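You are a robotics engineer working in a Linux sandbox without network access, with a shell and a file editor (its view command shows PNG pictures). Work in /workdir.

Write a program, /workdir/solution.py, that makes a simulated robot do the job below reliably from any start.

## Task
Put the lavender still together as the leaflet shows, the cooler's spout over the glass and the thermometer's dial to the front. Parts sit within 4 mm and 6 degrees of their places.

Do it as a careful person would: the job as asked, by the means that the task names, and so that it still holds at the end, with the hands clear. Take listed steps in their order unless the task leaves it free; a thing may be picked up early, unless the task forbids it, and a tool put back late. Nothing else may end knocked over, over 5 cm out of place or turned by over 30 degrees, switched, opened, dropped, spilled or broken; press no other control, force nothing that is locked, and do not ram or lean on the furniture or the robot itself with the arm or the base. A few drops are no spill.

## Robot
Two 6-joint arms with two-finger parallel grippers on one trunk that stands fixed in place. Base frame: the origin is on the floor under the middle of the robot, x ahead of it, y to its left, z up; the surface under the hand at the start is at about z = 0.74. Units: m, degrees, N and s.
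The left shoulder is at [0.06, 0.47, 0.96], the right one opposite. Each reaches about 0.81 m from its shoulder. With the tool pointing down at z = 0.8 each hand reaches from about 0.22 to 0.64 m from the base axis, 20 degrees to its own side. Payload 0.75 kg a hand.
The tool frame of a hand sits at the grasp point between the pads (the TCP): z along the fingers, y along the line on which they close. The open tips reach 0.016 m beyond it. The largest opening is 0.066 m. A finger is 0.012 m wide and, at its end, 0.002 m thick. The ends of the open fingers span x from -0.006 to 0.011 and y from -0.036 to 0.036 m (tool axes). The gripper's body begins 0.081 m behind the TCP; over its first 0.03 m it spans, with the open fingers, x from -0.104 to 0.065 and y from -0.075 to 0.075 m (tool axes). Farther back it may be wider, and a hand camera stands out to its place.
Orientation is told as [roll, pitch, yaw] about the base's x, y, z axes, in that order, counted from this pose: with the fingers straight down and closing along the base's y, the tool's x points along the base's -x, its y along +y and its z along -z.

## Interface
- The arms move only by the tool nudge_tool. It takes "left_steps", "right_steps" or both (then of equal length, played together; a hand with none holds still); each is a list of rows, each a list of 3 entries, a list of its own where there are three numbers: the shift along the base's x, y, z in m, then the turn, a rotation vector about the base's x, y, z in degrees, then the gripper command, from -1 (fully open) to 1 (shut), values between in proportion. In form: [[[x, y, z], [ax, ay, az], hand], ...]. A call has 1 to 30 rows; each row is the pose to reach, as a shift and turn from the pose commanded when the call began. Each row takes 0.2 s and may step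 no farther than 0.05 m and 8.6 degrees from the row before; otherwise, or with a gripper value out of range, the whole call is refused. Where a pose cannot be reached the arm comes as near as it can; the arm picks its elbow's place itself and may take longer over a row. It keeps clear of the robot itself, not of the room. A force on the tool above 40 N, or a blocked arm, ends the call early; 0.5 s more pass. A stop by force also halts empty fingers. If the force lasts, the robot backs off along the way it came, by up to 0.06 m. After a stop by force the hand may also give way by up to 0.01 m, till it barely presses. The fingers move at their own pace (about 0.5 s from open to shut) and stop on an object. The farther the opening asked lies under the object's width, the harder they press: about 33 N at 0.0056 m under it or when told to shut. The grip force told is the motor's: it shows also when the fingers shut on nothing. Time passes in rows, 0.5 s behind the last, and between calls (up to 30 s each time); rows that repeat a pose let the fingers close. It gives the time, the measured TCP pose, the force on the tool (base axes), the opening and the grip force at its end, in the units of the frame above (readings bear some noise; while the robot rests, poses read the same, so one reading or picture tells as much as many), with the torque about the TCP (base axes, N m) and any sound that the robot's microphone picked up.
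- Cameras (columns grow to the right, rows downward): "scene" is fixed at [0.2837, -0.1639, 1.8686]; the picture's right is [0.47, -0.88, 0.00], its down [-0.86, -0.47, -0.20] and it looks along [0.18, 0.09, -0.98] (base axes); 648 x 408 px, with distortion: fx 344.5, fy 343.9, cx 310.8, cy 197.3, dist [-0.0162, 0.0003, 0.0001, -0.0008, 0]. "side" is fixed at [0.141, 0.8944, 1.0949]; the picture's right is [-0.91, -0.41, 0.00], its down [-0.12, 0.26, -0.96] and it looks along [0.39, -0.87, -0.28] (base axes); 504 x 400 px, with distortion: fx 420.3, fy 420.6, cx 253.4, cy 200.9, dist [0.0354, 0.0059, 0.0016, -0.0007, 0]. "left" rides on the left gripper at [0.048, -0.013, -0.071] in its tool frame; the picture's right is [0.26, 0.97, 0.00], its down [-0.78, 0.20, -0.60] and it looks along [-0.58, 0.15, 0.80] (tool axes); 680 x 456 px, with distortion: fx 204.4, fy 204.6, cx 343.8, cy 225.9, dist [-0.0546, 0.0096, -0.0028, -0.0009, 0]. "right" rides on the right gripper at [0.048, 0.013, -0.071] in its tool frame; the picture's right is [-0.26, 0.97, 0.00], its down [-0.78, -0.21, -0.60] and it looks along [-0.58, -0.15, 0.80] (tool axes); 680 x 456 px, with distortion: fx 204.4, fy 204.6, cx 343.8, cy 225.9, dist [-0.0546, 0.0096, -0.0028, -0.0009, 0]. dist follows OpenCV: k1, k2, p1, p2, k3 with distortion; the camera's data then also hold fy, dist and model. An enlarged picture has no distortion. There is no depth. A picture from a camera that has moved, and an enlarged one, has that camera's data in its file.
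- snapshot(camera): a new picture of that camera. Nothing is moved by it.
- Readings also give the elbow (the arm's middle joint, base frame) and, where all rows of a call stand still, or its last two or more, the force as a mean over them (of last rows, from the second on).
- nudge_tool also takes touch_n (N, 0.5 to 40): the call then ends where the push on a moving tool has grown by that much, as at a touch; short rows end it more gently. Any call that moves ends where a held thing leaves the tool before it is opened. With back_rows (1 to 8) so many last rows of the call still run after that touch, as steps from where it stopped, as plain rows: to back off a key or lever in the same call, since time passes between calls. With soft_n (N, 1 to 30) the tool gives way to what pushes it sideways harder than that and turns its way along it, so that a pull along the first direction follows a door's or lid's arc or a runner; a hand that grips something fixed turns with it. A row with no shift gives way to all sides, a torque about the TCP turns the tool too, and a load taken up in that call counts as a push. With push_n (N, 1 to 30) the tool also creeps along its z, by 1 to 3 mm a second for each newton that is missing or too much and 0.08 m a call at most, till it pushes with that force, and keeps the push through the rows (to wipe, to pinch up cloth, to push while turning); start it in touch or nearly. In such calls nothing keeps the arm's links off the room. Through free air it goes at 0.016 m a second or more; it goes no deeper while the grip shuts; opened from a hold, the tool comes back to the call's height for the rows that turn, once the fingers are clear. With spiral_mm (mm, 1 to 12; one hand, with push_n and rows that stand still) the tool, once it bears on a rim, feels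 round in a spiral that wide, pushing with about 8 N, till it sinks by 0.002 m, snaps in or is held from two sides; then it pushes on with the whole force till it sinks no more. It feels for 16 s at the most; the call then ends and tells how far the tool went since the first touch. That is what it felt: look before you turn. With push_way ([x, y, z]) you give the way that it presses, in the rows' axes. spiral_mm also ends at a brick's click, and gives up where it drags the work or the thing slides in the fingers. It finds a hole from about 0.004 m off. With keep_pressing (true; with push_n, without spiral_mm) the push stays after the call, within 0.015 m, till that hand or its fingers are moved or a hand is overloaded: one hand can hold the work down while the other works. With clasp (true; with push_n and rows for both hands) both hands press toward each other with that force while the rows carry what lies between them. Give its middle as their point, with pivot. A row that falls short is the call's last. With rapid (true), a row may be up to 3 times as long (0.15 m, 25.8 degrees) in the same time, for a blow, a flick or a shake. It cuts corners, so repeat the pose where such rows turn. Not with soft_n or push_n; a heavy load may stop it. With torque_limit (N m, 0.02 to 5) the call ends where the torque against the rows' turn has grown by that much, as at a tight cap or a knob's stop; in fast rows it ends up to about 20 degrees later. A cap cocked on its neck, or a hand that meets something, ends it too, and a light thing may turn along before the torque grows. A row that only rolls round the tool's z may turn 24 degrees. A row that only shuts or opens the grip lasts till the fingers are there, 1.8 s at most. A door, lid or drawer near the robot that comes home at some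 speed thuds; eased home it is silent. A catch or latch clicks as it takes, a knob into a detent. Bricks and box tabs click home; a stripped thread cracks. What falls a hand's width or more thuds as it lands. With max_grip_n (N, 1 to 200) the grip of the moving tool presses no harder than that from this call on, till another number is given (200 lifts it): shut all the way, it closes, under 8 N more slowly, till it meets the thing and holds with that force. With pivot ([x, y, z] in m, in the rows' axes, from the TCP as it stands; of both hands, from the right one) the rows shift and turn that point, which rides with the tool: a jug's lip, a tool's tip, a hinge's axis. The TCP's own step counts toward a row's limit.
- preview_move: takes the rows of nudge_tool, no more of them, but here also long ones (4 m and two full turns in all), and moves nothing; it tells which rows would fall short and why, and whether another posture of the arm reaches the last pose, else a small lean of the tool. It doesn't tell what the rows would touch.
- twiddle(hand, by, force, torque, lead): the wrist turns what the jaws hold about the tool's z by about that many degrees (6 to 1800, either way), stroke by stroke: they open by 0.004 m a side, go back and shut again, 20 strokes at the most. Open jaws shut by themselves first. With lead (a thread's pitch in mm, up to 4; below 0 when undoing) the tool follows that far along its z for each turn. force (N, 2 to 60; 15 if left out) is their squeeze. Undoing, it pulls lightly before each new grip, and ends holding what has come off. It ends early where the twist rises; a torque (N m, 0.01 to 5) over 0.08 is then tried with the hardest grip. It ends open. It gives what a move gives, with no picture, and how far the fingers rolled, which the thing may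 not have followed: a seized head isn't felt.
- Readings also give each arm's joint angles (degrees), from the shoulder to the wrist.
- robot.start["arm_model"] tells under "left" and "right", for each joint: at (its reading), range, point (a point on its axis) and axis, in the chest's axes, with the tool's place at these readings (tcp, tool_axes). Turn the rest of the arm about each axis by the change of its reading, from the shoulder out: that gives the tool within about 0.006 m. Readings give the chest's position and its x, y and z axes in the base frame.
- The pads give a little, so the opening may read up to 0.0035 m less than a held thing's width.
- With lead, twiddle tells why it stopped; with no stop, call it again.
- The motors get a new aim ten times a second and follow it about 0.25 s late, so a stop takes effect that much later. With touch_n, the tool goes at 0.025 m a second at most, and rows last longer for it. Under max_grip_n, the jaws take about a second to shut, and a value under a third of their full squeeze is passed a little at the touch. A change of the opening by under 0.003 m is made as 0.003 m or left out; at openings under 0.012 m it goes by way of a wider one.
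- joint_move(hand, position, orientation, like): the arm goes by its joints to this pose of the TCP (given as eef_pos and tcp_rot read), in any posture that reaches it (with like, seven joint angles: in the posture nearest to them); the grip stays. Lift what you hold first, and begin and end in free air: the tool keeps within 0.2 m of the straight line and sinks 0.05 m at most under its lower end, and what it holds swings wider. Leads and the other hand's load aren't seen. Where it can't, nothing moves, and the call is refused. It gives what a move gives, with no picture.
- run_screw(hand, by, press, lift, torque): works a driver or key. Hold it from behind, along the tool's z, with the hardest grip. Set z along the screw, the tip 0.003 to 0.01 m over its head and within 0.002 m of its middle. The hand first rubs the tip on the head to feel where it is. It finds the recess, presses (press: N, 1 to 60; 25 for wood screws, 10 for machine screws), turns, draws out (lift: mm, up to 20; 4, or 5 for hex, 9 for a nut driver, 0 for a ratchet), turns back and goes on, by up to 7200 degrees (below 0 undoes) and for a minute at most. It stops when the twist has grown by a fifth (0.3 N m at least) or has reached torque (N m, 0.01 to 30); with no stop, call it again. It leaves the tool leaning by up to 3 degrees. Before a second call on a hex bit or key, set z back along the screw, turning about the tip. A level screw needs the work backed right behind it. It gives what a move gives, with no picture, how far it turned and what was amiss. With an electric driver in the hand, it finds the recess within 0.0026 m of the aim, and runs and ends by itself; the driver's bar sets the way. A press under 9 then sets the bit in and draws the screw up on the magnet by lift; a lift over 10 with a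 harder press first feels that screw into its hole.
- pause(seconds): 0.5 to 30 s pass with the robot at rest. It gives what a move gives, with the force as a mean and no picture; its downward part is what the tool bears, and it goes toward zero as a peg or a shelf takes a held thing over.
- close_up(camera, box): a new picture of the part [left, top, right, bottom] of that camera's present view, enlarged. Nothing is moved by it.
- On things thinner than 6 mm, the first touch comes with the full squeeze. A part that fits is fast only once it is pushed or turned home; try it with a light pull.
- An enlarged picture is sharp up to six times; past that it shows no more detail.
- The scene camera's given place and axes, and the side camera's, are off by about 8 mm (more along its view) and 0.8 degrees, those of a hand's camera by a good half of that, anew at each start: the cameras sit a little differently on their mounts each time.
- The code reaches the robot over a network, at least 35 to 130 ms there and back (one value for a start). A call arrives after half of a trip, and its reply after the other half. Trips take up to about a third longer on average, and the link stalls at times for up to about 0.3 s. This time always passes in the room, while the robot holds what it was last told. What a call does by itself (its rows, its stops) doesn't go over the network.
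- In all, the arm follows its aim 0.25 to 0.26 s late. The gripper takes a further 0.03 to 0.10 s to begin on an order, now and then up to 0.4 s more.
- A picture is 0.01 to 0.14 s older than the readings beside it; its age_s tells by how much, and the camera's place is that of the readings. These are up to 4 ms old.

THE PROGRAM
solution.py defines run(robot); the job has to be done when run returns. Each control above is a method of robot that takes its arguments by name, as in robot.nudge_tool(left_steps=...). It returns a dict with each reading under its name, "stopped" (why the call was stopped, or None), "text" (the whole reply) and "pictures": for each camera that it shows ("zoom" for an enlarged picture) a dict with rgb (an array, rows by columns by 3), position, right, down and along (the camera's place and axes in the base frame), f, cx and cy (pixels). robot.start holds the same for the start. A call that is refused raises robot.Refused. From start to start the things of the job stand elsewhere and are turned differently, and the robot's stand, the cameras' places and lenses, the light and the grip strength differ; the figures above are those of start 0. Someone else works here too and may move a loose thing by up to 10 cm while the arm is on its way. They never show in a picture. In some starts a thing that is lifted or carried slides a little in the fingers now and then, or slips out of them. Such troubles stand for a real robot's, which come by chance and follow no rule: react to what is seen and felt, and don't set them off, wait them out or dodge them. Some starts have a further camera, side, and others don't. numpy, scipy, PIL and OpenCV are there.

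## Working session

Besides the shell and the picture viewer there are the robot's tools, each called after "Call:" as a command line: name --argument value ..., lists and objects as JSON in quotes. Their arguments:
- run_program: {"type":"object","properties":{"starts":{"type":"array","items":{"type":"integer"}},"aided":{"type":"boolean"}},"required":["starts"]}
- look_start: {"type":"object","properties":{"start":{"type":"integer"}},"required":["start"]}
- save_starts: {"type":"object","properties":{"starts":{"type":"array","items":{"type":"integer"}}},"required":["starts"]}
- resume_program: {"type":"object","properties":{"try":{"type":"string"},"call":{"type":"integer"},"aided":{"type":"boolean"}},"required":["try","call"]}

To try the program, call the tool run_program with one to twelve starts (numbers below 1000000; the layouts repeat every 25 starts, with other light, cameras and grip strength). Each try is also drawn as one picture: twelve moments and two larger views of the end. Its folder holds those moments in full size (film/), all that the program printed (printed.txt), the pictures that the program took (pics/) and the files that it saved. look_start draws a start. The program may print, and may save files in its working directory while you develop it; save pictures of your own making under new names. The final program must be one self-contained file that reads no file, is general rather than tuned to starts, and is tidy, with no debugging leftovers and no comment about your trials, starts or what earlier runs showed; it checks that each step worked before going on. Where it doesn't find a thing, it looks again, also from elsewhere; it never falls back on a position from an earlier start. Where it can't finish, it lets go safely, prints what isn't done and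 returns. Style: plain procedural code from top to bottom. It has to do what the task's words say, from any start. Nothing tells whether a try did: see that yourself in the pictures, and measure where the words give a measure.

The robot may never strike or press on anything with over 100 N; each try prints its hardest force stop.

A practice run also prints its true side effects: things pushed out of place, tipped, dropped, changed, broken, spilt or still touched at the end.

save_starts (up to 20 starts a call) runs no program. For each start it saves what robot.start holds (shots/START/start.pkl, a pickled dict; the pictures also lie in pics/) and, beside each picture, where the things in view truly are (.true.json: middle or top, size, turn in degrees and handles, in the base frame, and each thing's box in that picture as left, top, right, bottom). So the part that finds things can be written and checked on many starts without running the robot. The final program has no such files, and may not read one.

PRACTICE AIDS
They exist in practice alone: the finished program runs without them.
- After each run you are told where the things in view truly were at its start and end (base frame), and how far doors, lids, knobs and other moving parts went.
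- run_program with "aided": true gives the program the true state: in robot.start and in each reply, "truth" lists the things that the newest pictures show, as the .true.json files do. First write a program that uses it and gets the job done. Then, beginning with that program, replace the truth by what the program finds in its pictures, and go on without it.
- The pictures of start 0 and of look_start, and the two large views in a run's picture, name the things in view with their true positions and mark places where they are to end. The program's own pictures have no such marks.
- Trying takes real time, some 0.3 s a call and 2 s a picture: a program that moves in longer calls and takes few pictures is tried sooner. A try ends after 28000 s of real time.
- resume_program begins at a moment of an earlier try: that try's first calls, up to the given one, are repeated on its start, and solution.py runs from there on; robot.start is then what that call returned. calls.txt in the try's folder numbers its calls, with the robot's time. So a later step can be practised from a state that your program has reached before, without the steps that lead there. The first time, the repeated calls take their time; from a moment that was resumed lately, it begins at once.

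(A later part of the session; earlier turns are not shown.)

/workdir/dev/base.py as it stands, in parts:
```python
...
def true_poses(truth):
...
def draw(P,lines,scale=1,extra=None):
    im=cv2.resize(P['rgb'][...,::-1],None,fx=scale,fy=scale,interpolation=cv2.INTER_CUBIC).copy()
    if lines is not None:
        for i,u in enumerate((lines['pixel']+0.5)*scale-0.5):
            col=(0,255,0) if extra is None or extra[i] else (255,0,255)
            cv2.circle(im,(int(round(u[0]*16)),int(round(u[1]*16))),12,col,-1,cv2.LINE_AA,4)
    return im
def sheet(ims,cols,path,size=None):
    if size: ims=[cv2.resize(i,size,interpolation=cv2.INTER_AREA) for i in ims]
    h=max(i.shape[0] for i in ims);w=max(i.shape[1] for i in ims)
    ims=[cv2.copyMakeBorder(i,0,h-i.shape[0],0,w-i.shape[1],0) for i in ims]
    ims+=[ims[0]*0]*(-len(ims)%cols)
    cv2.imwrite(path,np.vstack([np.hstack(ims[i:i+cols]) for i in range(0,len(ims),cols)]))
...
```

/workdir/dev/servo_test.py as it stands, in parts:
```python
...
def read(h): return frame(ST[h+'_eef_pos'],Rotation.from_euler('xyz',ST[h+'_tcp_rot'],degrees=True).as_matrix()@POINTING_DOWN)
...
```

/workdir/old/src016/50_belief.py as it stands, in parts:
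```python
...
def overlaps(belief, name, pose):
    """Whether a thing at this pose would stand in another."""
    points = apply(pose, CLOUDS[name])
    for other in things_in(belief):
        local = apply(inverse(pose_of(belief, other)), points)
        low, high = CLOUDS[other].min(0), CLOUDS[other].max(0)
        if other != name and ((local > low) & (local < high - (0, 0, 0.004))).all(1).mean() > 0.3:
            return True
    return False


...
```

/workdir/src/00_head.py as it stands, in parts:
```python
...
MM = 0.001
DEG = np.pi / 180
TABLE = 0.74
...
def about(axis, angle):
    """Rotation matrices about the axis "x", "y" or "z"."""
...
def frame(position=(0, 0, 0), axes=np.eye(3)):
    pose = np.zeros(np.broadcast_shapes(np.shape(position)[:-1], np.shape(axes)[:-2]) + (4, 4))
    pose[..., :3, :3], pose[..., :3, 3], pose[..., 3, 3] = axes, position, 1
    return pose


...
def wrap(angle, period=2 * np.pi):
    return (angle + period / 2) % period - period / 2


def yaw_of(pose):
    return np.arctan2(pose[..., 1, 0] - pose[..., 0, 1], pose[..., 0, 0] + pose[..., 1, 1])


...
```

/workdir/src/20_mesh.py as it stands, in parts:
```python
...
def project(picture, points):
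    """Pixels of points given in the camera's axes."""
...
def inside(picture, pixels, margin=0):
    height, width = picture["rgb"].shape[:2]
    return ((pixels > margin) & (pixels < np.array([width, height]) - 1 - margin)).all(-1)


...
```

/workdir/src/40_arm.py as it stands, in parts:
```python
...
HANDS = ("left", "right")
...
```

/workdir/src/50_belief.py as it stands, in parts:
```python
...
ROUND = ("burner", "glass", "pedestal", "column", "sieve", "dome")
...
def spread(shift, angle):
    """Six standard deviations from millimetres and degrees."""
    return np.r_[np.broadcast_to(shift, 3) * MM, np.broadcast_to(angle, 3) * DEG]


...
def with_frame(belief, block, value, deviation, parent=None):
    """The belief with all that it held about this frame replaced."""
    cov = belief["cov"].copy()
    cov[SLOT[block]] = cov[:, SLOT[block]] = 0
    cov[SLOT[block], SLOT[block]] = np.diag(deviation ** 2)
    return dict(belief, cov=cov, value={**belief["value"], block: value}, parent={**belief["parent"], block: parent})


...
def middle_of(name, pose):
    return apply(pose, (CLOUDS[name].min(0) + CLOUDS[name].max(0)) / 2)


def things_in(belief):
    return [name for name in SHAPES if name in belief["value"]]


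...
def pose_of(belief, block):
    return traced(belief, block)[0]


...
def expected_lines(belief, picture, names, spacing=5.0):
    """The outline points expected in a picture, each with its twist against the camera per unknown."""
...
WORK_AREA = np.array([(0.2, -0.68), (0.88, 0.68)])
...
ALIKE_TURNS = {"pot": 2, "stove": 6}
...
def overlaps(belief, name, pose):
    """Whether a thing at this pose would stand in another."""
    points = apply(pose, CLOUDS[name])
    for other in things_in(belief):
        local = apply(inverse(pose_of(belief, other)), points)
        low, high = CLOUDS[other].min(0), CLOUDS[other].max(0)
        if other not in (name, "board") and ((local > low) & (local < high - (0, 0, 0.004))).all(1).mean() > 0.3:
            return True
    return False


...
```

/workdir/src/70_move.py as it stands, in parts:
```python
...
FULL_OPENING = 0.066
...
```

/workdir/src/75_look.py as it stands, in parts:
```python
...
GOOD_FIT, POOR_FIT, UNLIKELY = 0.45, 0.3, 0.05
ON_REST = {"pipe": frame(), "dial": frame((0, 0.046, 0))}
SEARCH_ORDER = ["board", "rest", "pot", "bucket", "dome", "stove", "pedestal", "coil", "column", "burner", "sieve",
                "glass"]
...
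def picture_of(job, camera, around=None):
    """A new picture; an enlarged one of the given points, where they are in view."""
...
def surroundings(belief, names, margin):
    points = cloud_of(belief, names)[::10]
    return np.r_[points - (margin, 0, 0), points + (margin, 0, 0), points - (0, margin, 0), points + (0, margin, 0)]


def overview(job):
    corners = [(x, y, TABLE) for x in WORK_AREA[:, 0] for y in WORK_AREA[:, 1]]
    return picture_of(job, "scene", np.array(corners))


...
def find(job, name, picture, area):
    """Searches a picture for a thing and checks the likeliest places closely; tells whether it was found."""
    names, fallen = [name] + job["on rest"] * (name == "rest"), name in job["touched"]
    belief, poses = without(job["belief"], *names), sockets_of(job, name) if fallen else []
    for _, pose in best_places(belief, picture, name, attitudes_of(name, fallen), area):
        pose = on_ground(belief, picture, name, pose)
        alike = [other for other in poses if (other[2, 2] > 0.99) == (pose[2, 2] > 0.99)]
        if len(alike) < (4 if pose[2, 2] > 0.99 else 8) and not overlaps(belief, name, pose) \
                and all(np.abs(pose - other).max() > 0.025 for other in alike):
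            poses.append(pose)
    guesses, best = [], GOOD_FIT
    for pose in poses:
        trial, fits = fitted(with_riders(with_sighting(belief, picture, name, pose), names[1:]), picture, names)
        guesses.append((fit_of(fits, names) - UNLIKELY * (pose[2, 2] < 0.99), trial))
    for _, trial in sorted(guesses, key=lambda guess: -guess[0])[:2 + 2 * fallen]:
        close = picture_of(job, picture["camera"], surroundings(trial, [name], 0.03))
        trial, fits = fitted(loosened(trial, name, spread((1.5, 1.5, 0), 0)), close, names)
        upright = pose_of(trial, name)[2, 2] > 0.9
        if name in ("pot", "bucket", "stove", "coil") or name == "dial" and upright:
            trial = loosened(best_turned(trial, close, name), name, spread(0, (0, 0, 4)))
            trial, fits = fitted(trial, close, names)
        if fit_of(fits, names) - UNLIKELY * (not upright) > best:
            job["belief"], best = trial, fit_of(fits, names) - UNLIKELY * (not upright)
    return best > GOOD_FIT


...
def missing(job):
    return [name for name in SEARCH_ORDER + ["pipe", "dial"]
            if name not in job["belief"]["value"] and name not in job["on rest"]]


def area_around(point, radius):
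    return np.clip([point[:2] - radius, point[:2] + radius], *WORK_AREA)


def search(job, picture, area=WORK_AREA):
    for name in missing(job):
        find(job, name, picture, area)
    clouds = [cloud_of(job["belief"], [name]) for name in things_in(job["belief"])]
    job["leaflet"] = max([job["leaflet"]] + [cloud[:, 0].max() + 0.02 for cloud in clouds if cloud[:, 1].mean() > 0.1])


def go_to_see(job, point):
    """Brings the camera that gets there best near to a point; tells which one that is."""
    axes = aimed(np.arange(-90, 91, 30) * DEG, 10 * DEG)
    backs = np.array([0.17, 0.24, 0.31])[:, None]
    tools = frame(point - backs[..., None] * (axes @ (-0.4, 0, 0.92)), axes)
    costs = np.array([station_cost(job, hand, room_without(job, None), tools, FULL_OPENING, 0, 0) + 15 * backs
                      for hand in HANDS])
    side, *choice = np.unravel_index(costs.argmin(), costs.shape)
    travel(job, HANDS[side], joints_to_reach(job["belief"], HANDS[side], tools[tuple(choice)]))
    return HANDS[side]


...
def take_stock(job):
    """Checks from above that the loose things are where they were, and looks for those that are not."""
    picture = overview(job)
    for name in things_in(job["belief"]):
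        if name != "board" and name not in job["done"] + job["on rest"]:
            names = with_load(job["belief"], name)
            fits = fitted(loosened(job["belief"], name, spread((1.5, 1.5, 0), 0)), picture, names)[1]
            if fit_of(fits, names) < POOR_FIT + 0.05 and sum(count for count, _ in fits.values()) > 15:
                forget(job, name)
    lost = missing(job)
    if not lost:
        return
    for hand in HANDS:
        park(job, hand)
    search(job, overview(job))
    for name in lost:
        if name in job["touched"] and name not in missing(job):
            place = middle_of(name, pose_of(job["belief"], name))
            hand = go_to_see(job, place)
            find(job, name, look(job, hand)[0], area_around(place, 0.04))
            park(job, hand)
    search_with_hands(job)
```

Call:
run_program --starts '[38,31,50,51,52,53,54,55,57,58,59,60]' --aided true

```text
start 38: the program ran to its end; ended at 8 s after 24 calls; force stops 0; side effects: none; picture: runs/021_start38/film.png
truly, at the start (base frame, m): spirit burner middle [0.696, 0.414, 0.761], turned -86.0 degrees; stove ring middle [0.343, 0.415, 0.769], turned -123.0 degrees; still pot middle [0.448, 0.246, 0.784], turned -7.0 degrees; still column middle [0.591, 0.432, 0.765], turned -119.0 degrees; lavender sieve middle [0.579, -0.407, 0.771], turned -123.0 degrees; onion dome middle [0.633, 0.22, 0.783], turned -115.0 degrees; catch glass middle [0.589, -0.484, 0.766], turned -90.0 degrees; cooler pedestal middle [0.56, -0.26, 0.777], turned -110.0 degrees; cooler bucket middle [0.381, -0.256, 0.782], turned -71.0 degrees; cooling coil middle [0.432, -0.371, 0.792], turned -82.0 degrees; swan neck pipe middle [0.712, -0.249, 0.821], turned -75.0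 degrees; dial thermometer middle [0.679, -0.122, 0.788], turned -75.0 degrees
truly, at the end (base frame, m): spirit burner middle [0.696, 0.414, 0.761], turned -86.0 degrees; stove ring middle [0.343, 0.415, 0.769], turned -123.0 degrees; still pot middle [0.448, 0.246, 0.784], turned -7.0 degrees; still column middle [0.591, 0.432, 0.765], turned -119.0 degrees; lavender sieve middle [0.579, -0.407, 0.771], turned -123.0 degrees; onion dome middle [0.633, 0.22, 0.783], turned -115.0 degrees; catch glass middle [0.589, -0.484, 0.766], turned -90.0 degrees; cooler pedestal middle [0.56, -0.26, 0.777], turned -110.0 degrees; cooler bucket middle [0.381, -0.256, 0.782], turned -71.0 degrees; cooling coil middle [0.432, -0.371, 0.792], turned -82.0 degrees; swan neck pipe middle [0.712, -0.249, 0.821], turned -75.0 degrees; dial thermometer middle [0.679, -0.122, 0.788], turned -75.0 degrees
13 12

start 31: the program ran to its end; ended at 6 s after 18 calls; force stops 0; side effects: none; picture: runs/021_start31/film.png
truly, at the start (base frame, m): spirit burner middle [0.661, 0.386, 0.761], turned -87.0 degrees; stove ring middle [0.39, 0.4, 0.769], turned -97.0 degrees; still pot middle [0.419, 0.23, 0.784], turned 9.0 degrees; still column middle [0.58, 0.384, 0.765], turned -102.0 degrees; lavender sieve middle [0.486, -0.405, 0.771], turned -108.0 degrees; onion dome middle [0.636, 0.249, 0.783], turned -56.0 degrees; catch glass middle [0.594, -0.473, 0.766], turned -109.0 degrees; cooler pedestal middle [0.554, -0.306, 0.777], turned -119.0 degrees; cooler bucket middle [0.355, -0.171, 0.782], turned -54.0 degrees; cooling coil middle [0.357, -0.343, 0.792], turned -77.0 degrees; swan neck pipe middle [0.69, -0.255, 0.821], turned -103.0 degrees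; dial thermometer middle [0.718, -0.128, 0.788], turned -103.0 degrees
truly, at the end (base frame, m): spirit burner middle [0.661, 0.386, 0.761], turned -87.0 degrees; stove ring middle [0.39, 0.4, 0.769], turned -97.0 degrees; still pot middle [0.419, 0.23, 0.784], turned 9.0 degrees; still column middle [0.58, 0.384, 0.765], turned -102.0 degrees; lavender sieve middle [0.486, -0.405, 0.771], turned -108.0 degrees; onion dome middle [0.636, 0.249, 0.783], turned -56.0 degrees; catch glass middle [0.594, -0.473, 0.766], turned -109.0 degrees; cooler pedestal middle [0.554, -0.306, 0.777], turned -119.0 degrees; cooler bucket middle [0.355, -0.171, 0.782], turned -54.0 degrees; cooling coil middle [0.357, -0.343, 0.792], turned -77.0 degrees; swan neck pipe middle [0.69, -0.255, 0.821], turned -103.0 degrees; dial thermometer middle [0.718, -0.128, 0.788], turned -103.0 degrees
7 12

start 50: the program ran to its end; ended at 7 s after 22 calls; force stops 0; side effects: none; picture: runs/021_start50/film.png
truly, at the start (base frame, m): spirit burner middle [0.653, 0.38, 0.761], turned -104.0 degrees; stove ring middle [0.403, 0.441, 0.769], turned -100.0 degrees; still pot middle [0.421, 0.23, 0.784], turned 3.0 degrees; still column middle [0.548, 0.336, 0.765], turned -92.0 degrees; lavender sieve middle [0.439, -0.481, 0.771], turned -122.0 degrees; onion dome middle [0.619, 0.237, 0.783], turned -111.0 degrees; catch glass middle [0.573, -0.423, 0.766], turned -92.0 degrees; cooler pedestal middle [0.454, -0.355, 0.777], turned -90.0 degrees; cooler bucket middle [0.485, -0.253, 0.782], turned -93.0 degrees; cooling coil middle [0.375, -0.304, 0.792], turned -88.0 degrees; swan neck pipe middle [0.667, -0.373, 0.821], turned -98.0 degrees; dial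 thermometer middle [0.687, -0.243, 0.788], turned -98.0 degrees; pipe rest middle [0.67, -0.356, 0.79], turned -98.0 degrees
truly, at the end (base frame, m): spirit burner middle [0.653, 0.38, 0.761], turned -104.0 degrees; stove ring middle [0.403, 0.441, 0.769], turned -100.0 degrees; still pot middle [0.421, 0.23, 0.784], turned 3.0 degrees; still column middle [0.548, 0.336, 0.765], turned -92.0 degrees; lavender sieve middle [0.439, -0.481, 0.771], turned -122.0 degrees; onion dome middle [0.619, 0.237, 0.783], turned -111.0 degrees; catch glass middle [0.573, -0.423, 0.766], turned -92.0 degrees; cooler pedestal middle [0.454, -0.355, 0.777], turned -90.0 degrees; cooler bucket middle [0.485, -0.253, 0.782], turned -93.0 degrees; cooling coil middle [0.375, -0.304, 0.792], turned -88.0 degrees; swan neck pipe middle [0.667, -0.373, 0.821], turned -98.0 degrees; dial thermometer middle [0.687, -0.243, 0.788], turned -98.0 degrees
11 13

start 51: the program ran to its end; ended at 8 s after 24 calls; force stops 0; side effects: none; picture: runs/021_start51/film.png
truly, at the start (base frame, m): spirit burner middle [0.675, 0.41, 0.761], turned -86.0 degrees; stove ring middle [0.437, 0.422, 0.769], turned -115.0 degrees; still pot middle [0.399, 0.226, 0.784], turned 3.0 degrees; still column middle [0.589, 0.417, 0.765], turned -90.0 degrees; lavender sieve middle [0.446, -0.442, 0.771], turned -67.0 degrees; onion dome middle [0.571, 0.262, 0.783], turned -54.0 degrees; catch glass middle [0.581, -0.367, 0.766], turned -112.0 degrees; cooler pedestal middle [0.46, -0.353, 0.777], turned -77.0 degrees; cooler bucket middle [0.534, -0.252, 0.782], turned -84.0 degrees; cooling coil middle [0.413, -0.245, 0.792], turned -123.0 degrees; swan neck pipe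 middle [0.722, -0.334, 0.821], turned -112.0 degrees; dial thermometer middle [0.771, -0.212, 0.788], turned -112.0 degrees
truly, at the end (base frame, m): spirit burner middle [0.675, 0.41, 0.761], turned -86.0 degrees; stove ring middle [0.437, 0.422, 0.769], turned -115.0 degrees; still pot middle [0.399, 0.226, 0.784], turned 3.0 degrees; still column middle [0.589, 0.417, 0.765], turned -90.0 degrees; lavender sieve middle [0.446, -0.442, 0.771], turned -67.0 degrees; onion dome middle [0.571, 0.262, 0.783], turned -54.0 degrees; catch glass middle [0.581, -0.367, 0.766], turned -112.0 degrees; cooler pedestal middle [0.46, -0.353, 0.777], turned -77.0 degrees; cooler bucket middle [0.534, -0.252, 0.782], turned -84.0 degrees; cooling coil middle [0.413, -0.245, 0.792], turned -123.0 degrees; swan neck pipe middle [0.722, -0.334, 0.821], turned -112.0 degrees; dial thermometer middle [0.771, -0.212, 0.788], turned -112.0 degrees
13 12

start 52: the program ran to its end; ended at 7 s after 25 calls; force stops 0; side effects: none; picture: runs/021_start52/film.png
truly, at the start (base frame, m): spirit burner middle [0.649, 0.378, 0.761], turned -94.0 degrees; stove ring middle [0.458, 0.429, 0.769], turned -57.0 degrees; still pot middle [0.493, 0.238, 0.784], turned 3.0 degrees; still column middle [0.571, 0.413, 0.765], turned -93.0 degrees; lavender sieve middle [0.37, -0.458, 0.771], turned -86.0 degrees; onion dome middle [0.657, 0.19, 0.783], turned -120.0 degrees; catch glass middle [0.594, -0.433, 0.766], turned -79.0 degrees; cooler pedestal middle [0.48, -0.365, 0.777], turned -82.0 degrees; cooler bucket middle [0.507, -0.246, 0.782], turned -98.0 degrees; cooling coil middle [0.365, -0.312, 0.792], turned -89.0 degrees; swan neck pipe middle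 [0.696, -0.373, 0.821], turned -99.0 degrees; dial thermometer middle [0.716, -0.244, 0.788], turned -99.0 degrees
truly, at the end (base frame, m): spirit burner middle [0.649, 0.378, 0.761], turned -94.0 degrees; stove ring middle [0.458, 0.429, 0.769], turned -57.0 degrees; still pot middle [0.493, 0.238, 0.784], turned 3.0 degrees; still column middle [0.571, 0.413, 0.765], turned -93.0 degrees; lavender sieve middle [0.37, -0.458, 0.771], turned -86.0 degrees; onion dome middle [0.657, 0.19, 0.783], turned -120.0 degrees; catch glass middle [0.594, -0.433, 0.766], turned -79.0 degrees; cooler pedestal middle [0.48, -0.365, 0.777], turned -82.0 degrees; cooler bucket middle [0.507, -0.246, 0.782], turned -98.0 degrees; cooling coil middle [0.365, -0.312, 0.792], turned -89.0 degrees; swan neck pipe middle [0.696, -0.373, 0.821], turned -99.0 degrees; dial thermometer middle [0.716, -0.244, 0.788], turned -99.0 degrees
14 12

start 53: the program ran to its end; ended at 6 s after 19 calls; force stops 0; side effects: none; picture: runs/021_start53/film.png
truly, at the start (base frame, m): spirit burner middle [0.649, 0.436, 0.761], turned -78.0 degrees; stove ring middle [0.431, 0.457, 0.769], turned -82.0 degrees; still pot middle [0.396, 0.249, 0.784], turned -15.0 degrees; still column middle [0.549, 0.39, 0.765], turned -102.0 degrees; lavender sieve middle [0.441, -0.456, 0.771], turned -63.0 degrees; onion dome middle [0.581, 0.263, 0.783], turned -99.0 degrees; catch glass middle [0.591, -0.434, 0.766], turned -83.0 degrees; cooler pedestal middle [0.606, -0.356, 0.777], turned -89.0 degrees; cooler bucket middle [0.528, -0.23, 0.782], turned -104.0 degrees; cooling coil middle [0.42, -0.362, 0.792], turned -96.0 degrees; swan neck pipe middle [0.771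, -0.296, 0.821], turned -60.0 degrees; dial thermometer middle [0.706, -0.183, 0.788], turned -60.0 degrees
truly, at the end (base frame, m): spirit burner middle [0.649, 0.436, 0.761], turned -78.0 degrees; stove ring middle [0.431, 0.457, 0.769], turned -82.0 degrees; still pot middle [0.396, 0.249, 0.784], turned -15.0 degrees; still column middle [0.549, 0.39, 0.765], turned -102.0 degrees; lavender sieve middle [0.441, -0.456, 0.771], turned -63.0 degrees; onion dome middle [0.581, 0.263, 0.783], turned -99.0 degrees; catch glass middle [0.591, -0.434, 0.766], turned -83.0 degrees; cooler pedestal middle [0.606, -0.356, 0.777], turned -89.0 degrees; cooler bucket middle [0.528, -0.23, 0.782], turned -104.0 degrees; cooling coil middle [0.42, -0.362, 0.792], turned -96.0 degrees; swan neck pipe middle [0.771, -0.296, 0.821], turned -60.0 degrees; dial thermometer middle [0.706, -0.183, 0.788], turned -60.0 degrees
8 12

start 54: the program ran to its end; ended at 7 s after 20 calls; force stops 0; side effects: none; picture: runs/021_start54/film.png
truly, at the start (base frame, m): spirit burner middle [0.654, 0.44, 0.761], turned -64.0 degrees; stove ring middle [0.368, 0.396, 0.769], turned -105.0 degrees; still pot middle [0.413, 0.234, 0.784], turned 21.0 degrees; still column middle [0.511, 0.403, 0.765], turned -86.0 degrees; lavender sieve middle [0.425, -0.478, 0.771], turned -109.0 degrees; onion dome middle [0.624, 0.28, 0.783], turned -130.0 degrees; catch glass middle [0.587, -0.491, 0.766], turned -91.0 degrees; cooler pedestal middle [0.505, -0.37, 0.777], turned -74.0 degrees; cooler bucket middle [0.397, -0.221, 0.782], turned -97.0 degrees; cooling coil middle [0.4, -0.333, 0.792], turned -58.0 degrees; swan neck pipe middle [0.719, -0.305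, 0.821], turned -66.0 degrees; dial thermometer middle [0.666, -0.186, 0.788], turned -66.0 degrees
truly, at the end (base frame, m): spirit burner middle [0.654, 0.44, 0.761], turned -64.0 degrees; stove ring middle [0.368, 0.396, 0.769], turned -105.0 degrees; still pot middle [0.413, 0.234, 0.784], turned 21.0 degrees; still column middle [0.511, 0.403, 0.765], turned -86.0 degrees; lavender sieve middle [0.425, -0.478, 0.771], turned -109.0 degrees; onion dome middle [0.624, 0.28, 0.783], turned -130.0 degrees; catch glass middle [0.587, -0.491, 0.766], turned -91.0 degrees; cooler pedestal middle [0.505, -0.37, 0.777], turned -74.0 degrees; cooler bucket middle [0.397, -0.221, 0.782], turned -97.0 degrees; cooling coil middle [0.4, -0.333, 0.792], turned -58.0 degrees; swan neck pipe middle [0.719, -0.305, 0.821], turned -66.0 degrees; dial thermometer middle [0.666, -0.186, 0.788], turned -66.0 degrees
9 12

start 55: the program ran to its end; ended at 6 s after 26 calls; force stops 0; side effects: none; picture: runs/021_start55/film.png
truly, at the start (base frame, m): spirit burner middle [0.664, 0.43, 0.761], turned -113.0 degrees; stove ring middle [0.403, 0.411, 0.769], turned -79.0 degrees; still pot middle [0.385, 0.253, 0.784], turned -30.0 degrees; still column middle [0.525, 0.416, 0.765], turned -117.0 degrees; lavender sieve middle [0.565, -0.481, 0.771], turned -99.0 degrees; onion dome middle [0.605, 0.213, 0.783], turned -123.0 degrees; catch glass middle [0.656, -0.439, 0.766], turned -67.0 degrees; cooler pedestal middle [0.533, -0.354, 0.777], turned -61.0 degrees; cooler bucket middle [0.408, -0.251, 0.782], turned -97.0 degrees; cooling coil middle [0.542, -0.234, 0.792], turned -128.0 degrees; swan neck pipe middle [0.687, -0.254, 0.821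], turned -87.0 degrees; dial thermometer middle [0.679, -0.123, 0.788], turned -87.0 degrees; pipe rest middle [0.686, -0.237, 0.79], turned -87.0 degrees
truly, at the end (base frame, m): spirit burner middle [0.664, 0.43, 0.761], turned -113.0 degrees; stove ring middle [0.403, 0.411, 0.769], turned -79.0 degrees; still pot middle [0.385, 0.253, 0.784], turned -30.0 degrees; still column middle [0.525, 0.416, 0.765], turned -117.0 degrees; lavender sieve middle [0.565, -0.481, 0.771], turned -99.0 degrees; onion dome middle [0.605, 0.213, 0.783], turned -123.0 degrees; catch glass middle [0.656, -0.439, 0.766], turned -67.0 degrees; cooler pedestal middle [0.533, -0.354, 0.777], turned -61.0 degrees; cooler bucket middle [0.408, -0.251, 0.782], turned -97.0 degrees; cooling coil middle [0.542, -0.234, 0.792], turned -128.0 degrees; swan neck pipe middle [0.687, -0.254, 0.821], turned -87.0 degrees; dial thermometer middle [0.679, -0.123, 0.788], turned -87.0 degrees
15 13

start 57: the program ran to its end; ended at 7 s after 23 calls; force stops 0; side effects: none; picture: runs/021_start57/film.png
truly, at the start (base frame, m): spirit burner middle [0.701, 0.386, 0.761], turned -90.0 degrees; stove ring middle [0.458, 0.426, 0.769], turned -122.0 degrees; still pot middle [0.432, 0.25, 0.784], turned 29.0 degrees; still column middle [0.599, 0.401, 0.765], turned -101.0 degrees; lavender sieve middle [0.347, -0.401, 0.771], turned -57.0 degrees; onion dome middle [0.615, 0.235, 0.783], turned -97.0 degrees; catch glass middle [0.644, -0.444, 0.766], turned -107.0 degrees; cooler pedestal middle [0.568, -0.35, 0.777], turned -116.0 degrees; cooler bucket middle [0.365, -0.211, 0.782], turned -79.0 degrees; cooling coil middle [0.45, -0.309, 0.792], turned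 -88.0 degrees; swan neck pipe middle [0.658, -0.266, 0.821], turned -95.0 degrees; dial thermometer middle [0.668, -0.136, 0.788], turned -95.0 degrees
truly, at the end (base frame, m): spirit burner middle [0.701, 0.386, 0.761], turned -90.0 degrees; stove ring middle [0.458, 0.426, 0.769], turned -122.0 degrees; still pot middle [0.432, 0.25, 0.784], turned 29.0 degrees; still column middle [0.599, 0.401, 0.765], turned -101.0 degrees; lavender sieve middle [0.347, -0.401, 0.771], turned -57.0 degrees; onion dome middle [0.615, 0.235, 0.783], turned -97.0 degrees; catch glass middle [0.644, -0.444, 0.766], turned -107.0 degrees; cooler pedestal middle [0.568, -0.35, 0.777], turned -116.0 degrees; cooler bucket middle [0.365, -0.211, 0.782], turned -79.0 degrees; cooling coil middle [0.45, -0.309, 0.792], turned -88.0 degrees; swan neck pipe middle [0.658, -0.266, 0.821], turned -95.0 degrees; dial thermometer middle [0.668, -0.136, 0.788], turned -95.0 degrees
12 12

start 58: the program ran to its end; ended at 6 s after 22 calls; force stops 0; side effects: none; picture: runs/021_start58/film.png
truly, at the start (base frame, m): spirit burner middle [0.662, 0.434, 0.761], turned -118.0 degrees; stove ring middle [0.428, 0.437, 0.769], turned -101.0 degrees; still pot middle [0.343, 0.259, 0.784], turned -11.0 degrees; still column middle [0.565, 0.337, 0.765], turned -123.0 degrees; lavender sieve middle [0.545, -0.478, 0.771], turned -57.0 degrees; onion dome middle [0.501, 0.232, 0.783], turned -102.0 degrees; catch glass middle [0.623, -0.391, 0.766], turned -121.0 degrees; cooler pedestal middle [0.561, -0.303, 0.777], turned -117.0 degrees; cooler bucket middle [0.419, -0.239, 0.782], turned -69.0 degrees; cooling coil middle [0.365, -0.375, 0.792], turned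 -116.0 degrees; swan neck pipe middle [0.745, -0.262, 0.821], turned -85.0 degrees; dial thermometer middle [0.733, -0.131, 0.788], turned -85.0 degrees; pipe rest middle [0.743, -0.244, 0.79], turned -85.0 degrees
truly, at the end (base frame, m): spirit burner middle [0.662, 0.434, 0.761], turned -118.0 degrees; stove ring middle [0.428, 0.437, 0.769], turned -101.0 degrees; still pot middle [0.343, 0.259, 0.784], turned -11.0 degrees; still column middle [0.565, 0.337, 0.765], turned -123.0 degrees; lavender sieve middle [0.545, -0.478, 0.771], turned -57.0 degrees; onion dome middle [0.501, 0.232, 0.783], turned -102.0 degrees; catch glass middle [0.623, -0.391, 0.766], turned -121.0 degrees; cooler pedestal middle [0.561, -0.303, 0.777], turned -117.0 degrees; cooler bucket middle [0.419, -0.239, 0.782], turned -69.0 degrees; cooling coil middle [0.365, -0.375, 0.792], turned -116.0 degrees; swan neck pipe middle [0.745, -0.262, 0.821], turned -85.0 degrees; dial thermometer middle [0.733, -0.131, 0.788], turned -85.0 degrees
11 13

start 59: the program ran to its end; ended at 7 s after 24 calls; force stops 0; side effects: none; picture: runs/021_start59/film.png
truly, at the start (base frame, m): spirit burner middle [0.661, 0.39, 0.761], turned -111.0 degrees; stove ring middle [0.469, 0.44, 0.769], turned -89.0 degrees; still pot middle [0.445, 0.227, 0.784], turned 15.0 degrees; still column middle [0.565, 0.393, 0.765], turned -103.0 degrees; lavender sieve middle [0.512, -0.477, 0.771], turned -113.0 degrees; onion dome middle [0.64, 0.29, 0.783], turned -106.0 degrees; catch glass middle [0.586, -0.467, 0.766], turned -99.0 degrees; cooler pedestal middle [0.523, -0.361, 0.777], turned -63.0 degrees; cooler bucket middle [0.443, -0.244, 0.782], turned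 -112.0 degrees; cooling coil middle [0.366, -0.371, 0.792], turned -111.0 degrees; swan neck pipe middle [0.657, -0.221, 0.821], turned -110.0 degrees; dial thermometer middle [0.701, -0.098, 0.788], turned -110.0 degrees; pipe rest middle [0.663, -0.205, 0.79], turned -110.0 degrees
truly, at the end (base frame, m): spirit burner middle [0.661, 0.39, 0.761], turned -111.0 degrees; stove ring middle [0.469, 0.44, 0.769], turned -89.0 degrees; still pot middle [0.445, 0.227, 0.784], turned 15.0 degrees; still column middle [0.565, 0.393, 0.765], turned -103.0 degrees; lavender sieve middle [0.512, -0.477, 0.771], turned -113.0 degrees; onion dome middle [0.64, 0.29, 0.783], turned -106.0 degrees; catch glass middle [0.586, -0.467, 0.766], turned -99.0 degrees; cooler pedestal middle [0.523, -0.361, 0.777], turned -63.0 degrees; cooler bucket middle [0.443, -0.244, 0.782], turned -112.0 degrees; cooling coil middle [0.366, -0.371, 0.792], turned -111.0 degrees; swan neck pipe middle [0.657, -0.221, 0.821], turned -110.0 degrees; dial thermometer middle [0.701, -0.098, 0.788], turned -110.0 degrees
13 13

start 60: the program ran to its end; ended at 6 s after 22 calls; force stops 0; side effects: none; picture: runs/021_start60/film.png
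truly, at the start (base frame, m): spirit burner middle [0.678, 0.329, 0.761], turned -108.0 degrees; stove ring middle [0.396, 0.414, 0.769], turned -85.0 degrees; still pot middle [0.388, 0.243, 0.784], turned 15.0 degrees; still column middle [0.552, 0.391, 0.765], turned -75.0 degrees; lavender sieve middle [0.452, -0.377, 0.771], turned -77.0 degrees; onion dome middle [0.562, 0.28, 0.783], turned -66.0 degrees; catch glass middle [0.578, -0.425, 0.766], turned -97.0 degrees; cooler pedestal middle [0.583, -0.304, 0.777], turned -122.0 degrees; cooler bucket middle [0.412, -0.241, 0.782], turned -110.0 degrees; cooling coil middle [0.36, -0.353, 0.792], turned -64.0 degrees; swan neck pipe middle [0.683, -0.255, 0.821], turned -94.0 degrees; dial thermometer middle [0.692, -0.125, 0.788], turned -94.0 degrees; pipe rest middle [0.684, -0.238, 0.79], turned -94.0 degrees
truly, at the end (base frame, m): spirit burner middle [0.678, 0.329, 0.761], turned -108.0 degrees; stove ring middle [0.396, 0.414, 0.769], turned -85.0 degrees; still pot middle [0.388, 0.243, 0.784], turned 15.0 degrees; still column middle [0.552, 0.391, 0.765], turned -75.0 degrees; lavender sieve middle [0.452, -0.377, 0.771], turned -77.0 degrees; onion dome middle [0.562, 0.28, 0.783], turned -66.0 degrees; catch glass middle [0.578, -0.425, 0.766], turned -97.0 degrees; cooler pedestal middle [0.583, -0.304, 0.777], turned -122.0 degrees; cooler bucket middle [0.412, -0.241, 0.782], turned -110.0 degrees; cooling coil middle [0.36, -0.353, 0.792], turned -64.0 degrees; swan neck pipe middle [0.683, -0.255, 0.821], turned -94.0 degrees; dial thermometer middle [0.692, -0.125, 0.788], turned -94.0 degrees
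11 13
```

```bash
cd /workdir
cat > dev/fake.py <<'E'
exec(open('/workdir/dev/base.py').read())
class Fake:
    def __init__(s,D): s.D=D;s.n=0
    def snapshot(s,camera): s.n+=1;return {'pictures':{camera:s.D['full'][camera]}}
    def close_up(s,camera,box):
        s.n+=1;F=s.D['full'][camera];h,w=F['rgb'].shape[:2]
        cs=np.array([[box[0],box[1]],[box[2],box[3]],[box[0],box[3]],[box[2],box[1]]],float)[:,None]
        K=np.array([[F['f'],0,F['cx']],[0,F['fy'],F['cy']],[0,0,1]]);u=cv2.undistortPoints(cs,K,np.array(F['dist'],float))[:,0]
        lo,hi=u.min(0),u.max(0);f=min(w/(hi[0]-lo[0]),h/(hi[1]-lo[1]));c=np.array([w,h])/2-f*(lo+hi)/2
        X=np.stack(list(np.meshgrid((np.arange(w)-c[0])/f,(np.arange(h)-c[1])/f))+[np.ones((h,w))],-1)
        out=np.zeros((h,w,3),np.uint8)
        for T in [F]+sorted(s.D['tiles'][camera],key=lambda T:T['f']):
            U=project(T,X).astype('f');m=inside(T,U,1)
            if m.any():
                src=T['rgb'] if T['f']<1.3*f else cv2.GaussianBlur(T['rgb'],(0,0),0.35*T['f']/f)
                out[m]=cv2.remap(src,U[...,0],U[...,1],cv2.INTER_CUBIC)[m]
        P={k:F[k] for k in('position','right','down','along')}
        return {'pictures':{'zoom':dict(P,rgb=out,f=f,cx=c[0],cy=c[1])}}
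def fake_job(path):
    D=pickle.load(open(path+'/data.pkl','rb'));T=true_poses(D['truth']);T['board']=frame([.5124,0,TABLE]);T['dial']=T['rest']@ON_REST['dial']
    job={"robot":Fake(D),"lenses":D['start'],"colours":{},"belief":D['belief'],"leaflet":0.7,"held":dict.fromkeys(HANDS),"on rest":list(ON_REST),"touched":set(),"done":[],"opening":dict.fromkeys(HANDS,FULL_OPENING)}
    return job,T
def errors(job,T):
    b=job['belief'];out=[]
    P={n:pose_of(b,n) for n in things_in(b)};off=np.median([P[n][:2,3]-T[n][:2,3] for n in P],0)
    for n in T:
        if n not in P: out.append(n+':MISSING');continue
        d=np.linalg.norm(P[n][:2,3]-T[n][:2,3]-off)/MM;y=0 if n in ROUND else wrap(yaw_of(P[n])-yaw_of(T[n]),2*np.pi/ALIKE_TURNS.get(n,1))/DEG
        if d>12 or abs(y)>4: out.append('%s:%.0fmm,%.0fdeg'%(n,d,y))
    return ' '.join(out)
E
cat > dev/t_search.py <<'E'
exec(open('/workdir/dev/fake.py').read())
_f=fitted
for path in sys.argv[1:]:
    job,T=fake_job(path);t=time.time()
    search(job,overview(job))
    print(path[-2:],'%.0fs'%(time.time()-t),job['robot'].n,errors(job,T),flush=True)
E
(python3 dev/t_search.py runs/021_start{38,50,51,52,53,54} > v/s1.txt 2>&1 &); python3 dev/t_search.py runs/021_start{31,55,57,58,59,60}; sleep 10; cat v/s1.txt
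```

```text
31 19s 22 stove:MISSING bucket:2mm,49deg coil:2mm,-124deg
55 28s 22 coil:1mm,-6deg
57 27s 22 coil:2mm,53deg
58 25s 22 stove:MISSING coil:2mm,4deg
59 27s 24 
60 25s 23 coil:5mm,-49deg
38 27s 23 coil:3mm,18deg pipe:134mm,180deg dial:226mm,-176deg rest:134mm,180deg
50 24s 23 coil:2mm,52deg
51 25s 22 coil:2mm,8deg
52 27s 23 coil:1mm,17deg
53 21s 23 coil:2mm,-31deg
54 21s 21 stove:MISSING coil:2mm,-9deg
```

```bash
cd /workdir; cat > dev/dbg_find.py <<'E'
exec(open('/workdir/dev/fake.py').read())
ims=[]
_fit=fitted
def fitted(b,P,names):
    r=_fit(b,P,names)
    if names[0]==WANT:
        p=pose_of(r[0],WANT);print('   f%d'%P['f'],(p[:2,3]/MM).round(),round(yaw_of(p)/DEG),{k:(int(v[0]),round(float(v[1]),2)) for k,v in r[1].items()})
        LAST.append((P,r[0],names))
    return r
for a in sys.argv[1:]:
    s,WANT=a.split(':');job,T=fake_job('runs/021_start'+s);P=overview(job);LAST=[]
    print(a,T[WANT][:2,3],yaw_of(T[WANT])/DEG)
    for n in SEARCH_ORDER[:SEARCH_ORDER.index(WANT)+1]: find(job,n,P,WORK_AREA)
    b=with_frame(job['belief'],WANT,T[WANT],spread(1,1))
    Z=picture_of(job,'scene',surroundings(b,[WANT],0.04))
    ims.append(draw(Z,expected_lines(job['belief'],Z,[WANT]) if WANT in job['belief']['value'] else None))
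sheet(ims,2,'v/a.png')
E
python3 dev/dbg_find.py 38:rest 31:bucket 31:stove 58:stove 54:stove
```

```text
38:rest [ 0.69 -0.17] 14.999999999999998
   f412 [434.  93.] 1 {'rest': (13, 0.86), 'pipe': (37, 0.01), 'dial': (12, 0.04)}
   f412 [434. -42.] 180 {'rest': (18, 0.89), 'pipe': (39, 0.02), 'dial': (9, 0.02)}
   f412 [432. -95.] 179 {'rest': (11, 0.75), 'pipe': (39, 0.04), 'dial': (9, 0.06)}
   f412 [ 707. -294.] -166 {'rest': (36, 0.71), 'pipe': (43, 0.47), 'dial': (10, 0.16)}
   f2087 [ 705. -304.] -165 {'rest': (190, 0.76), 'pipe': (208, 0.39), 'dial': (45, 0.07)}
   f2044 [442. -40.] 180 {'rest': (18, 0.89), 'pipe': (184, 0.03), 'dial': (43, 0.0)}
31:bucket [ 0.36 -0.16] 36.0
   f284 [ 362. -167.] 0 {'bucket': (31, 0.64)}
   f284 [634. 246.] 2 {'bucket': (39, 0.58)}
   f284 [ 355. -363.] 0 {'bucket': (36, 0.19)}
   f284 [ 380. -342.] 1 {'bucket': (35, 0.31)}
   f1698 [ 362. -165.] 1 {'bucket': (141, 0.56)}
   f1698 [ 362. -165.] 85 {'bucket': (142, 0.56)}
   f1695 [633. 247.] 2 {'bucket': (115, 0.2)}
   f1695 [633. 246.] -59 {'bucket': (112, 0.23)}
31:stove [0.39 0.4 ] -7.0
58:stove [0.43 0.44] -11.0
54:stove [0.37 0.4 ] -14.999999999999998
```

View /workdir/v/a.png

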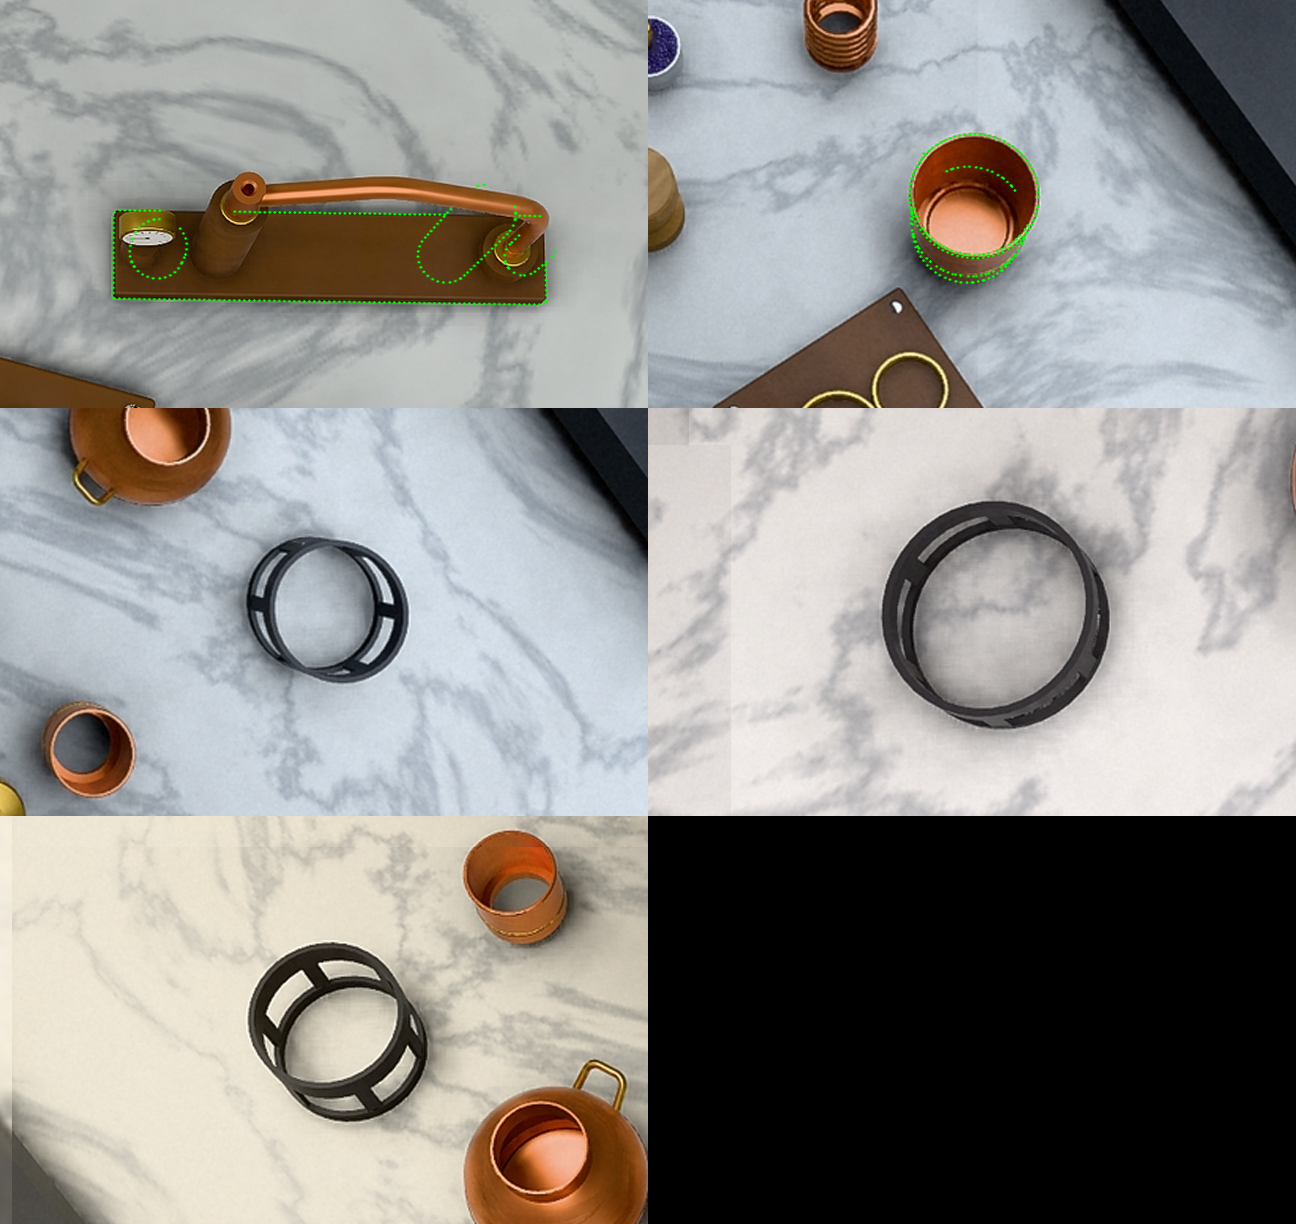

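```bash
cd /workdir; cp -r src old/src020; python3 - <<'E'
import re
s=open('src/75_look.py').read()
s=s.replace('''def overview(job):
    corners = [(x, y, TABLE) for x in WORK_AREA[:, 0] for y in WORK_AREA[:, 1]]
    return picture_of(job, "scene", np.array(corners))
''','''def overview(job, area=WORK_AREA):
    return picture_of(job, "scene", np.array(list(product(*area.T, [TABLE]))))
''')
s=s.replace('''            poses.append(pose)
    guesses, best = [], GOOD_FIT
''','''            poses.append(pose)
    if name in ("board", "rest"):
        poses += [pose @ frame(2 * middle_of(name, np.eye(4)) * (1, 1, 0), about("z", np.pi)) for pose in poses]
    guesses, best = [], GOOD_FIT
''')
s=s.replace('''def go_to_see(job, point):''','''def search_from_above(job):
    """Searches the whole table, and then one enlarged part of it after another."""
    for area in [WORK_AREA] + [area_around(np.array(point), 0.19) for point in product((0.39, 0.69), (-0.45, -0.15, 0.15, 0.45))]:
        if missing(job):
            search(job, overview(job, area), area)


def go_to_see(job, point):''')
s=s.replace("    search(job, overview(job))\n    for name in lost","    search_from_above(job)\n    for name in lost")
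s=s.replace("def search(job, picture, area=WORK_AREA):","def search(job, picture, area):")
open('src/75_look.py','w').write(s)
s=open('src/85_job.py').read()
s=s.replace("        search(job, overview(job))\n","        search_from_above(job)\n")
open('src/85_job.py','w').write(s)
s=open('src/50_belief.py').read()
s=s.replace('''        if other not in (name, "board") and ((local > low) & (local < high - (0, 0, 0.004))).all(1).mean() > 0.3:''','''        if other != name and ((local > low) & (local < high - (0, 0, 0.004))).all(1).mean() > 0.3:''')
open('src/50_belief.py','w').write(s)
E
sed -i 's/search(job,overview(job))/search_from_above(job)/' dev/t_search.py
(python3 dev/t_search.py runs/021_start{38,50,51,52,53,54} > v/s1.txt 2>&1 &); python3 dev/t_search.py runs/021_start{31,55,57,58,59,60}; sleep 10; cat v/s1.txt; cat dev/coil9.py | head -50; cat dev/shapefit.py | head -40
```

```text
31 18s 27 bucket:1mm,49deg coil:2mm,-125deg
55 24s 22 
57 25s 22 coil:2mm,53deg
58 24s 26 coil:2mm,8deg
59 24s 24 stove:12mm,1deg coil:8mm,39deg
60 21s 23 coil:4mm,-26deg
38 23s 23 coil:2mm,18deg
50 21s 23 coil:2mm,52deg
51 24s 22 coil:2mm,8deg
52 25s 23 coil:1mm,17deg
53 19s 23 coil:2mm,-31deg
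54 20s 27 coil:3mm,-9deg
exec(open('dev/relook.py').read().split("if __name__")[0])
data=pickle.load(open('dev/coil_looks.pkl','rb'))
rng=np.random.default_rng(0)
for run,k,l in data[int(sys.argv[1])::2]:
    if l['held'].get('right') or l['held'].get('left') or l['truth']['coil']['foot_top_z'][0]>.75: continue
    P=pic_of(l);b=l['b'];ty=(l['truth']['coil']['yaw']+90)*DEG
    b=with_turn(b,'coil',rng.random()*6.28)
    b=dict(b,cov=b['cov']*0);p=pose_of(b,'coil')
    b=with_frame(b,'coil',p,spread((1.5,1.5,.3),(.2,.2,4)));b=fitted(b,P,['coil'])[0]
    e=lambda t:round(wrap(yaw_of(pose_of(t,'coil'))-ty)/DEG)
    t=best_turned(b,P,'coil');u=t;es=[]
    for _ in range(3): u=fitted(loosened(u,'coil',spread((.5,.5,0),(0,0,15))),P,['coil'])[0];es.append(e(u))
    print(run[-6:],k,e(t),es,flush=True)
import re
SRC=open('/workdir/src/10_shapes.py').read()
def blocks(src):
    a=src.index('SHAPES = {');b=src.index('\n}\n',a)
    ms=list(re.finditer(r'\n    "(\w+)": ',src[a:b]))
    return {m.group(1):(a+m.end(),(a+ms[i+1].start() if i+1<len(ms) else b)) for i,m in enumerate(ms)}
class Shape:
    def __init__(s,name,text,sig=0.6):
        s.name=name;s.text=text
        skip=[m.span() for m in re.finditer(r'range\([^)]*\)|in \([^)]*\)|np\.pi / \d+|arange\(\d+\)',text)]
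        s.spans=[m.span() for m in re.finditer(r'(?<![\w.])\d+\.?\d*',text) if float(m.group())!=0 and not any(a<=m.start()<b for a,b in skip)]
        s.x0=np.array([float(text[a:b]) for a,b in s.spans]);s.x=s.x0.copy();s.sig=np.full(len(s.x),sig)
        s.update(True)
    def txt(s,x,fmt='%.6f'):
        t=s.text
        for (a,b),v in list(zip(s.spans,x))[::-1]:
            w=fmt%v
            if fmt!='%.6f': w=w.rstrip('0').rstrip('.')
            t=t[:a]+w+t[b:]
        return t
    def ev(s,x): return eval('('+s.txt(x).rstrip().rstrip(',')+')')
    def update(s,der=False):
        s.mesh=build_mesh(s.ev(s.x))
        if der:
            D=[]
            for i in range(len(s.x)):
                y=s.x.copy();y[i]+=1e-3
                p=np.concatenate([rings_of(q).reshape(-1,3) for q in s.ev(y)])*MM
                D.append((p-s.mesh['points'])/1e-3 if p.shape==s.mesh['points'].shape else s.mesh['points']*0)
            s.D=np.array(D);s.sig=np.minimum(s.sig,s.sig*1.5e-3/np.maximum(np.abs(s.D).max((1,2)),1e-9))
    def jac(s,L,m,R):
        e=L['ends'][m];push=L['push'][m]@R
        return np.einsum('pnk,nk->np',s.D[:,e[:,0]]*(1-L['part'][m])+s.D[:,e[:,1]]*L['part'][m],push)
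def load_shapes(): return {n:Shape(n,SRC[a:b]) for n,(a,b) in blocks(SRC).items()}
def save_shapes(SH,names,path='/workdir/src/10_shapes.py'):
    src=SRC
    for n,(a,b) in list(blocks(SRC).items())[::-1]:
        if n in names: src=src[:a]+SH[n].txt(SH[n].x,'%.1f')+src[b:]
    open(path,'w').write(src)
```

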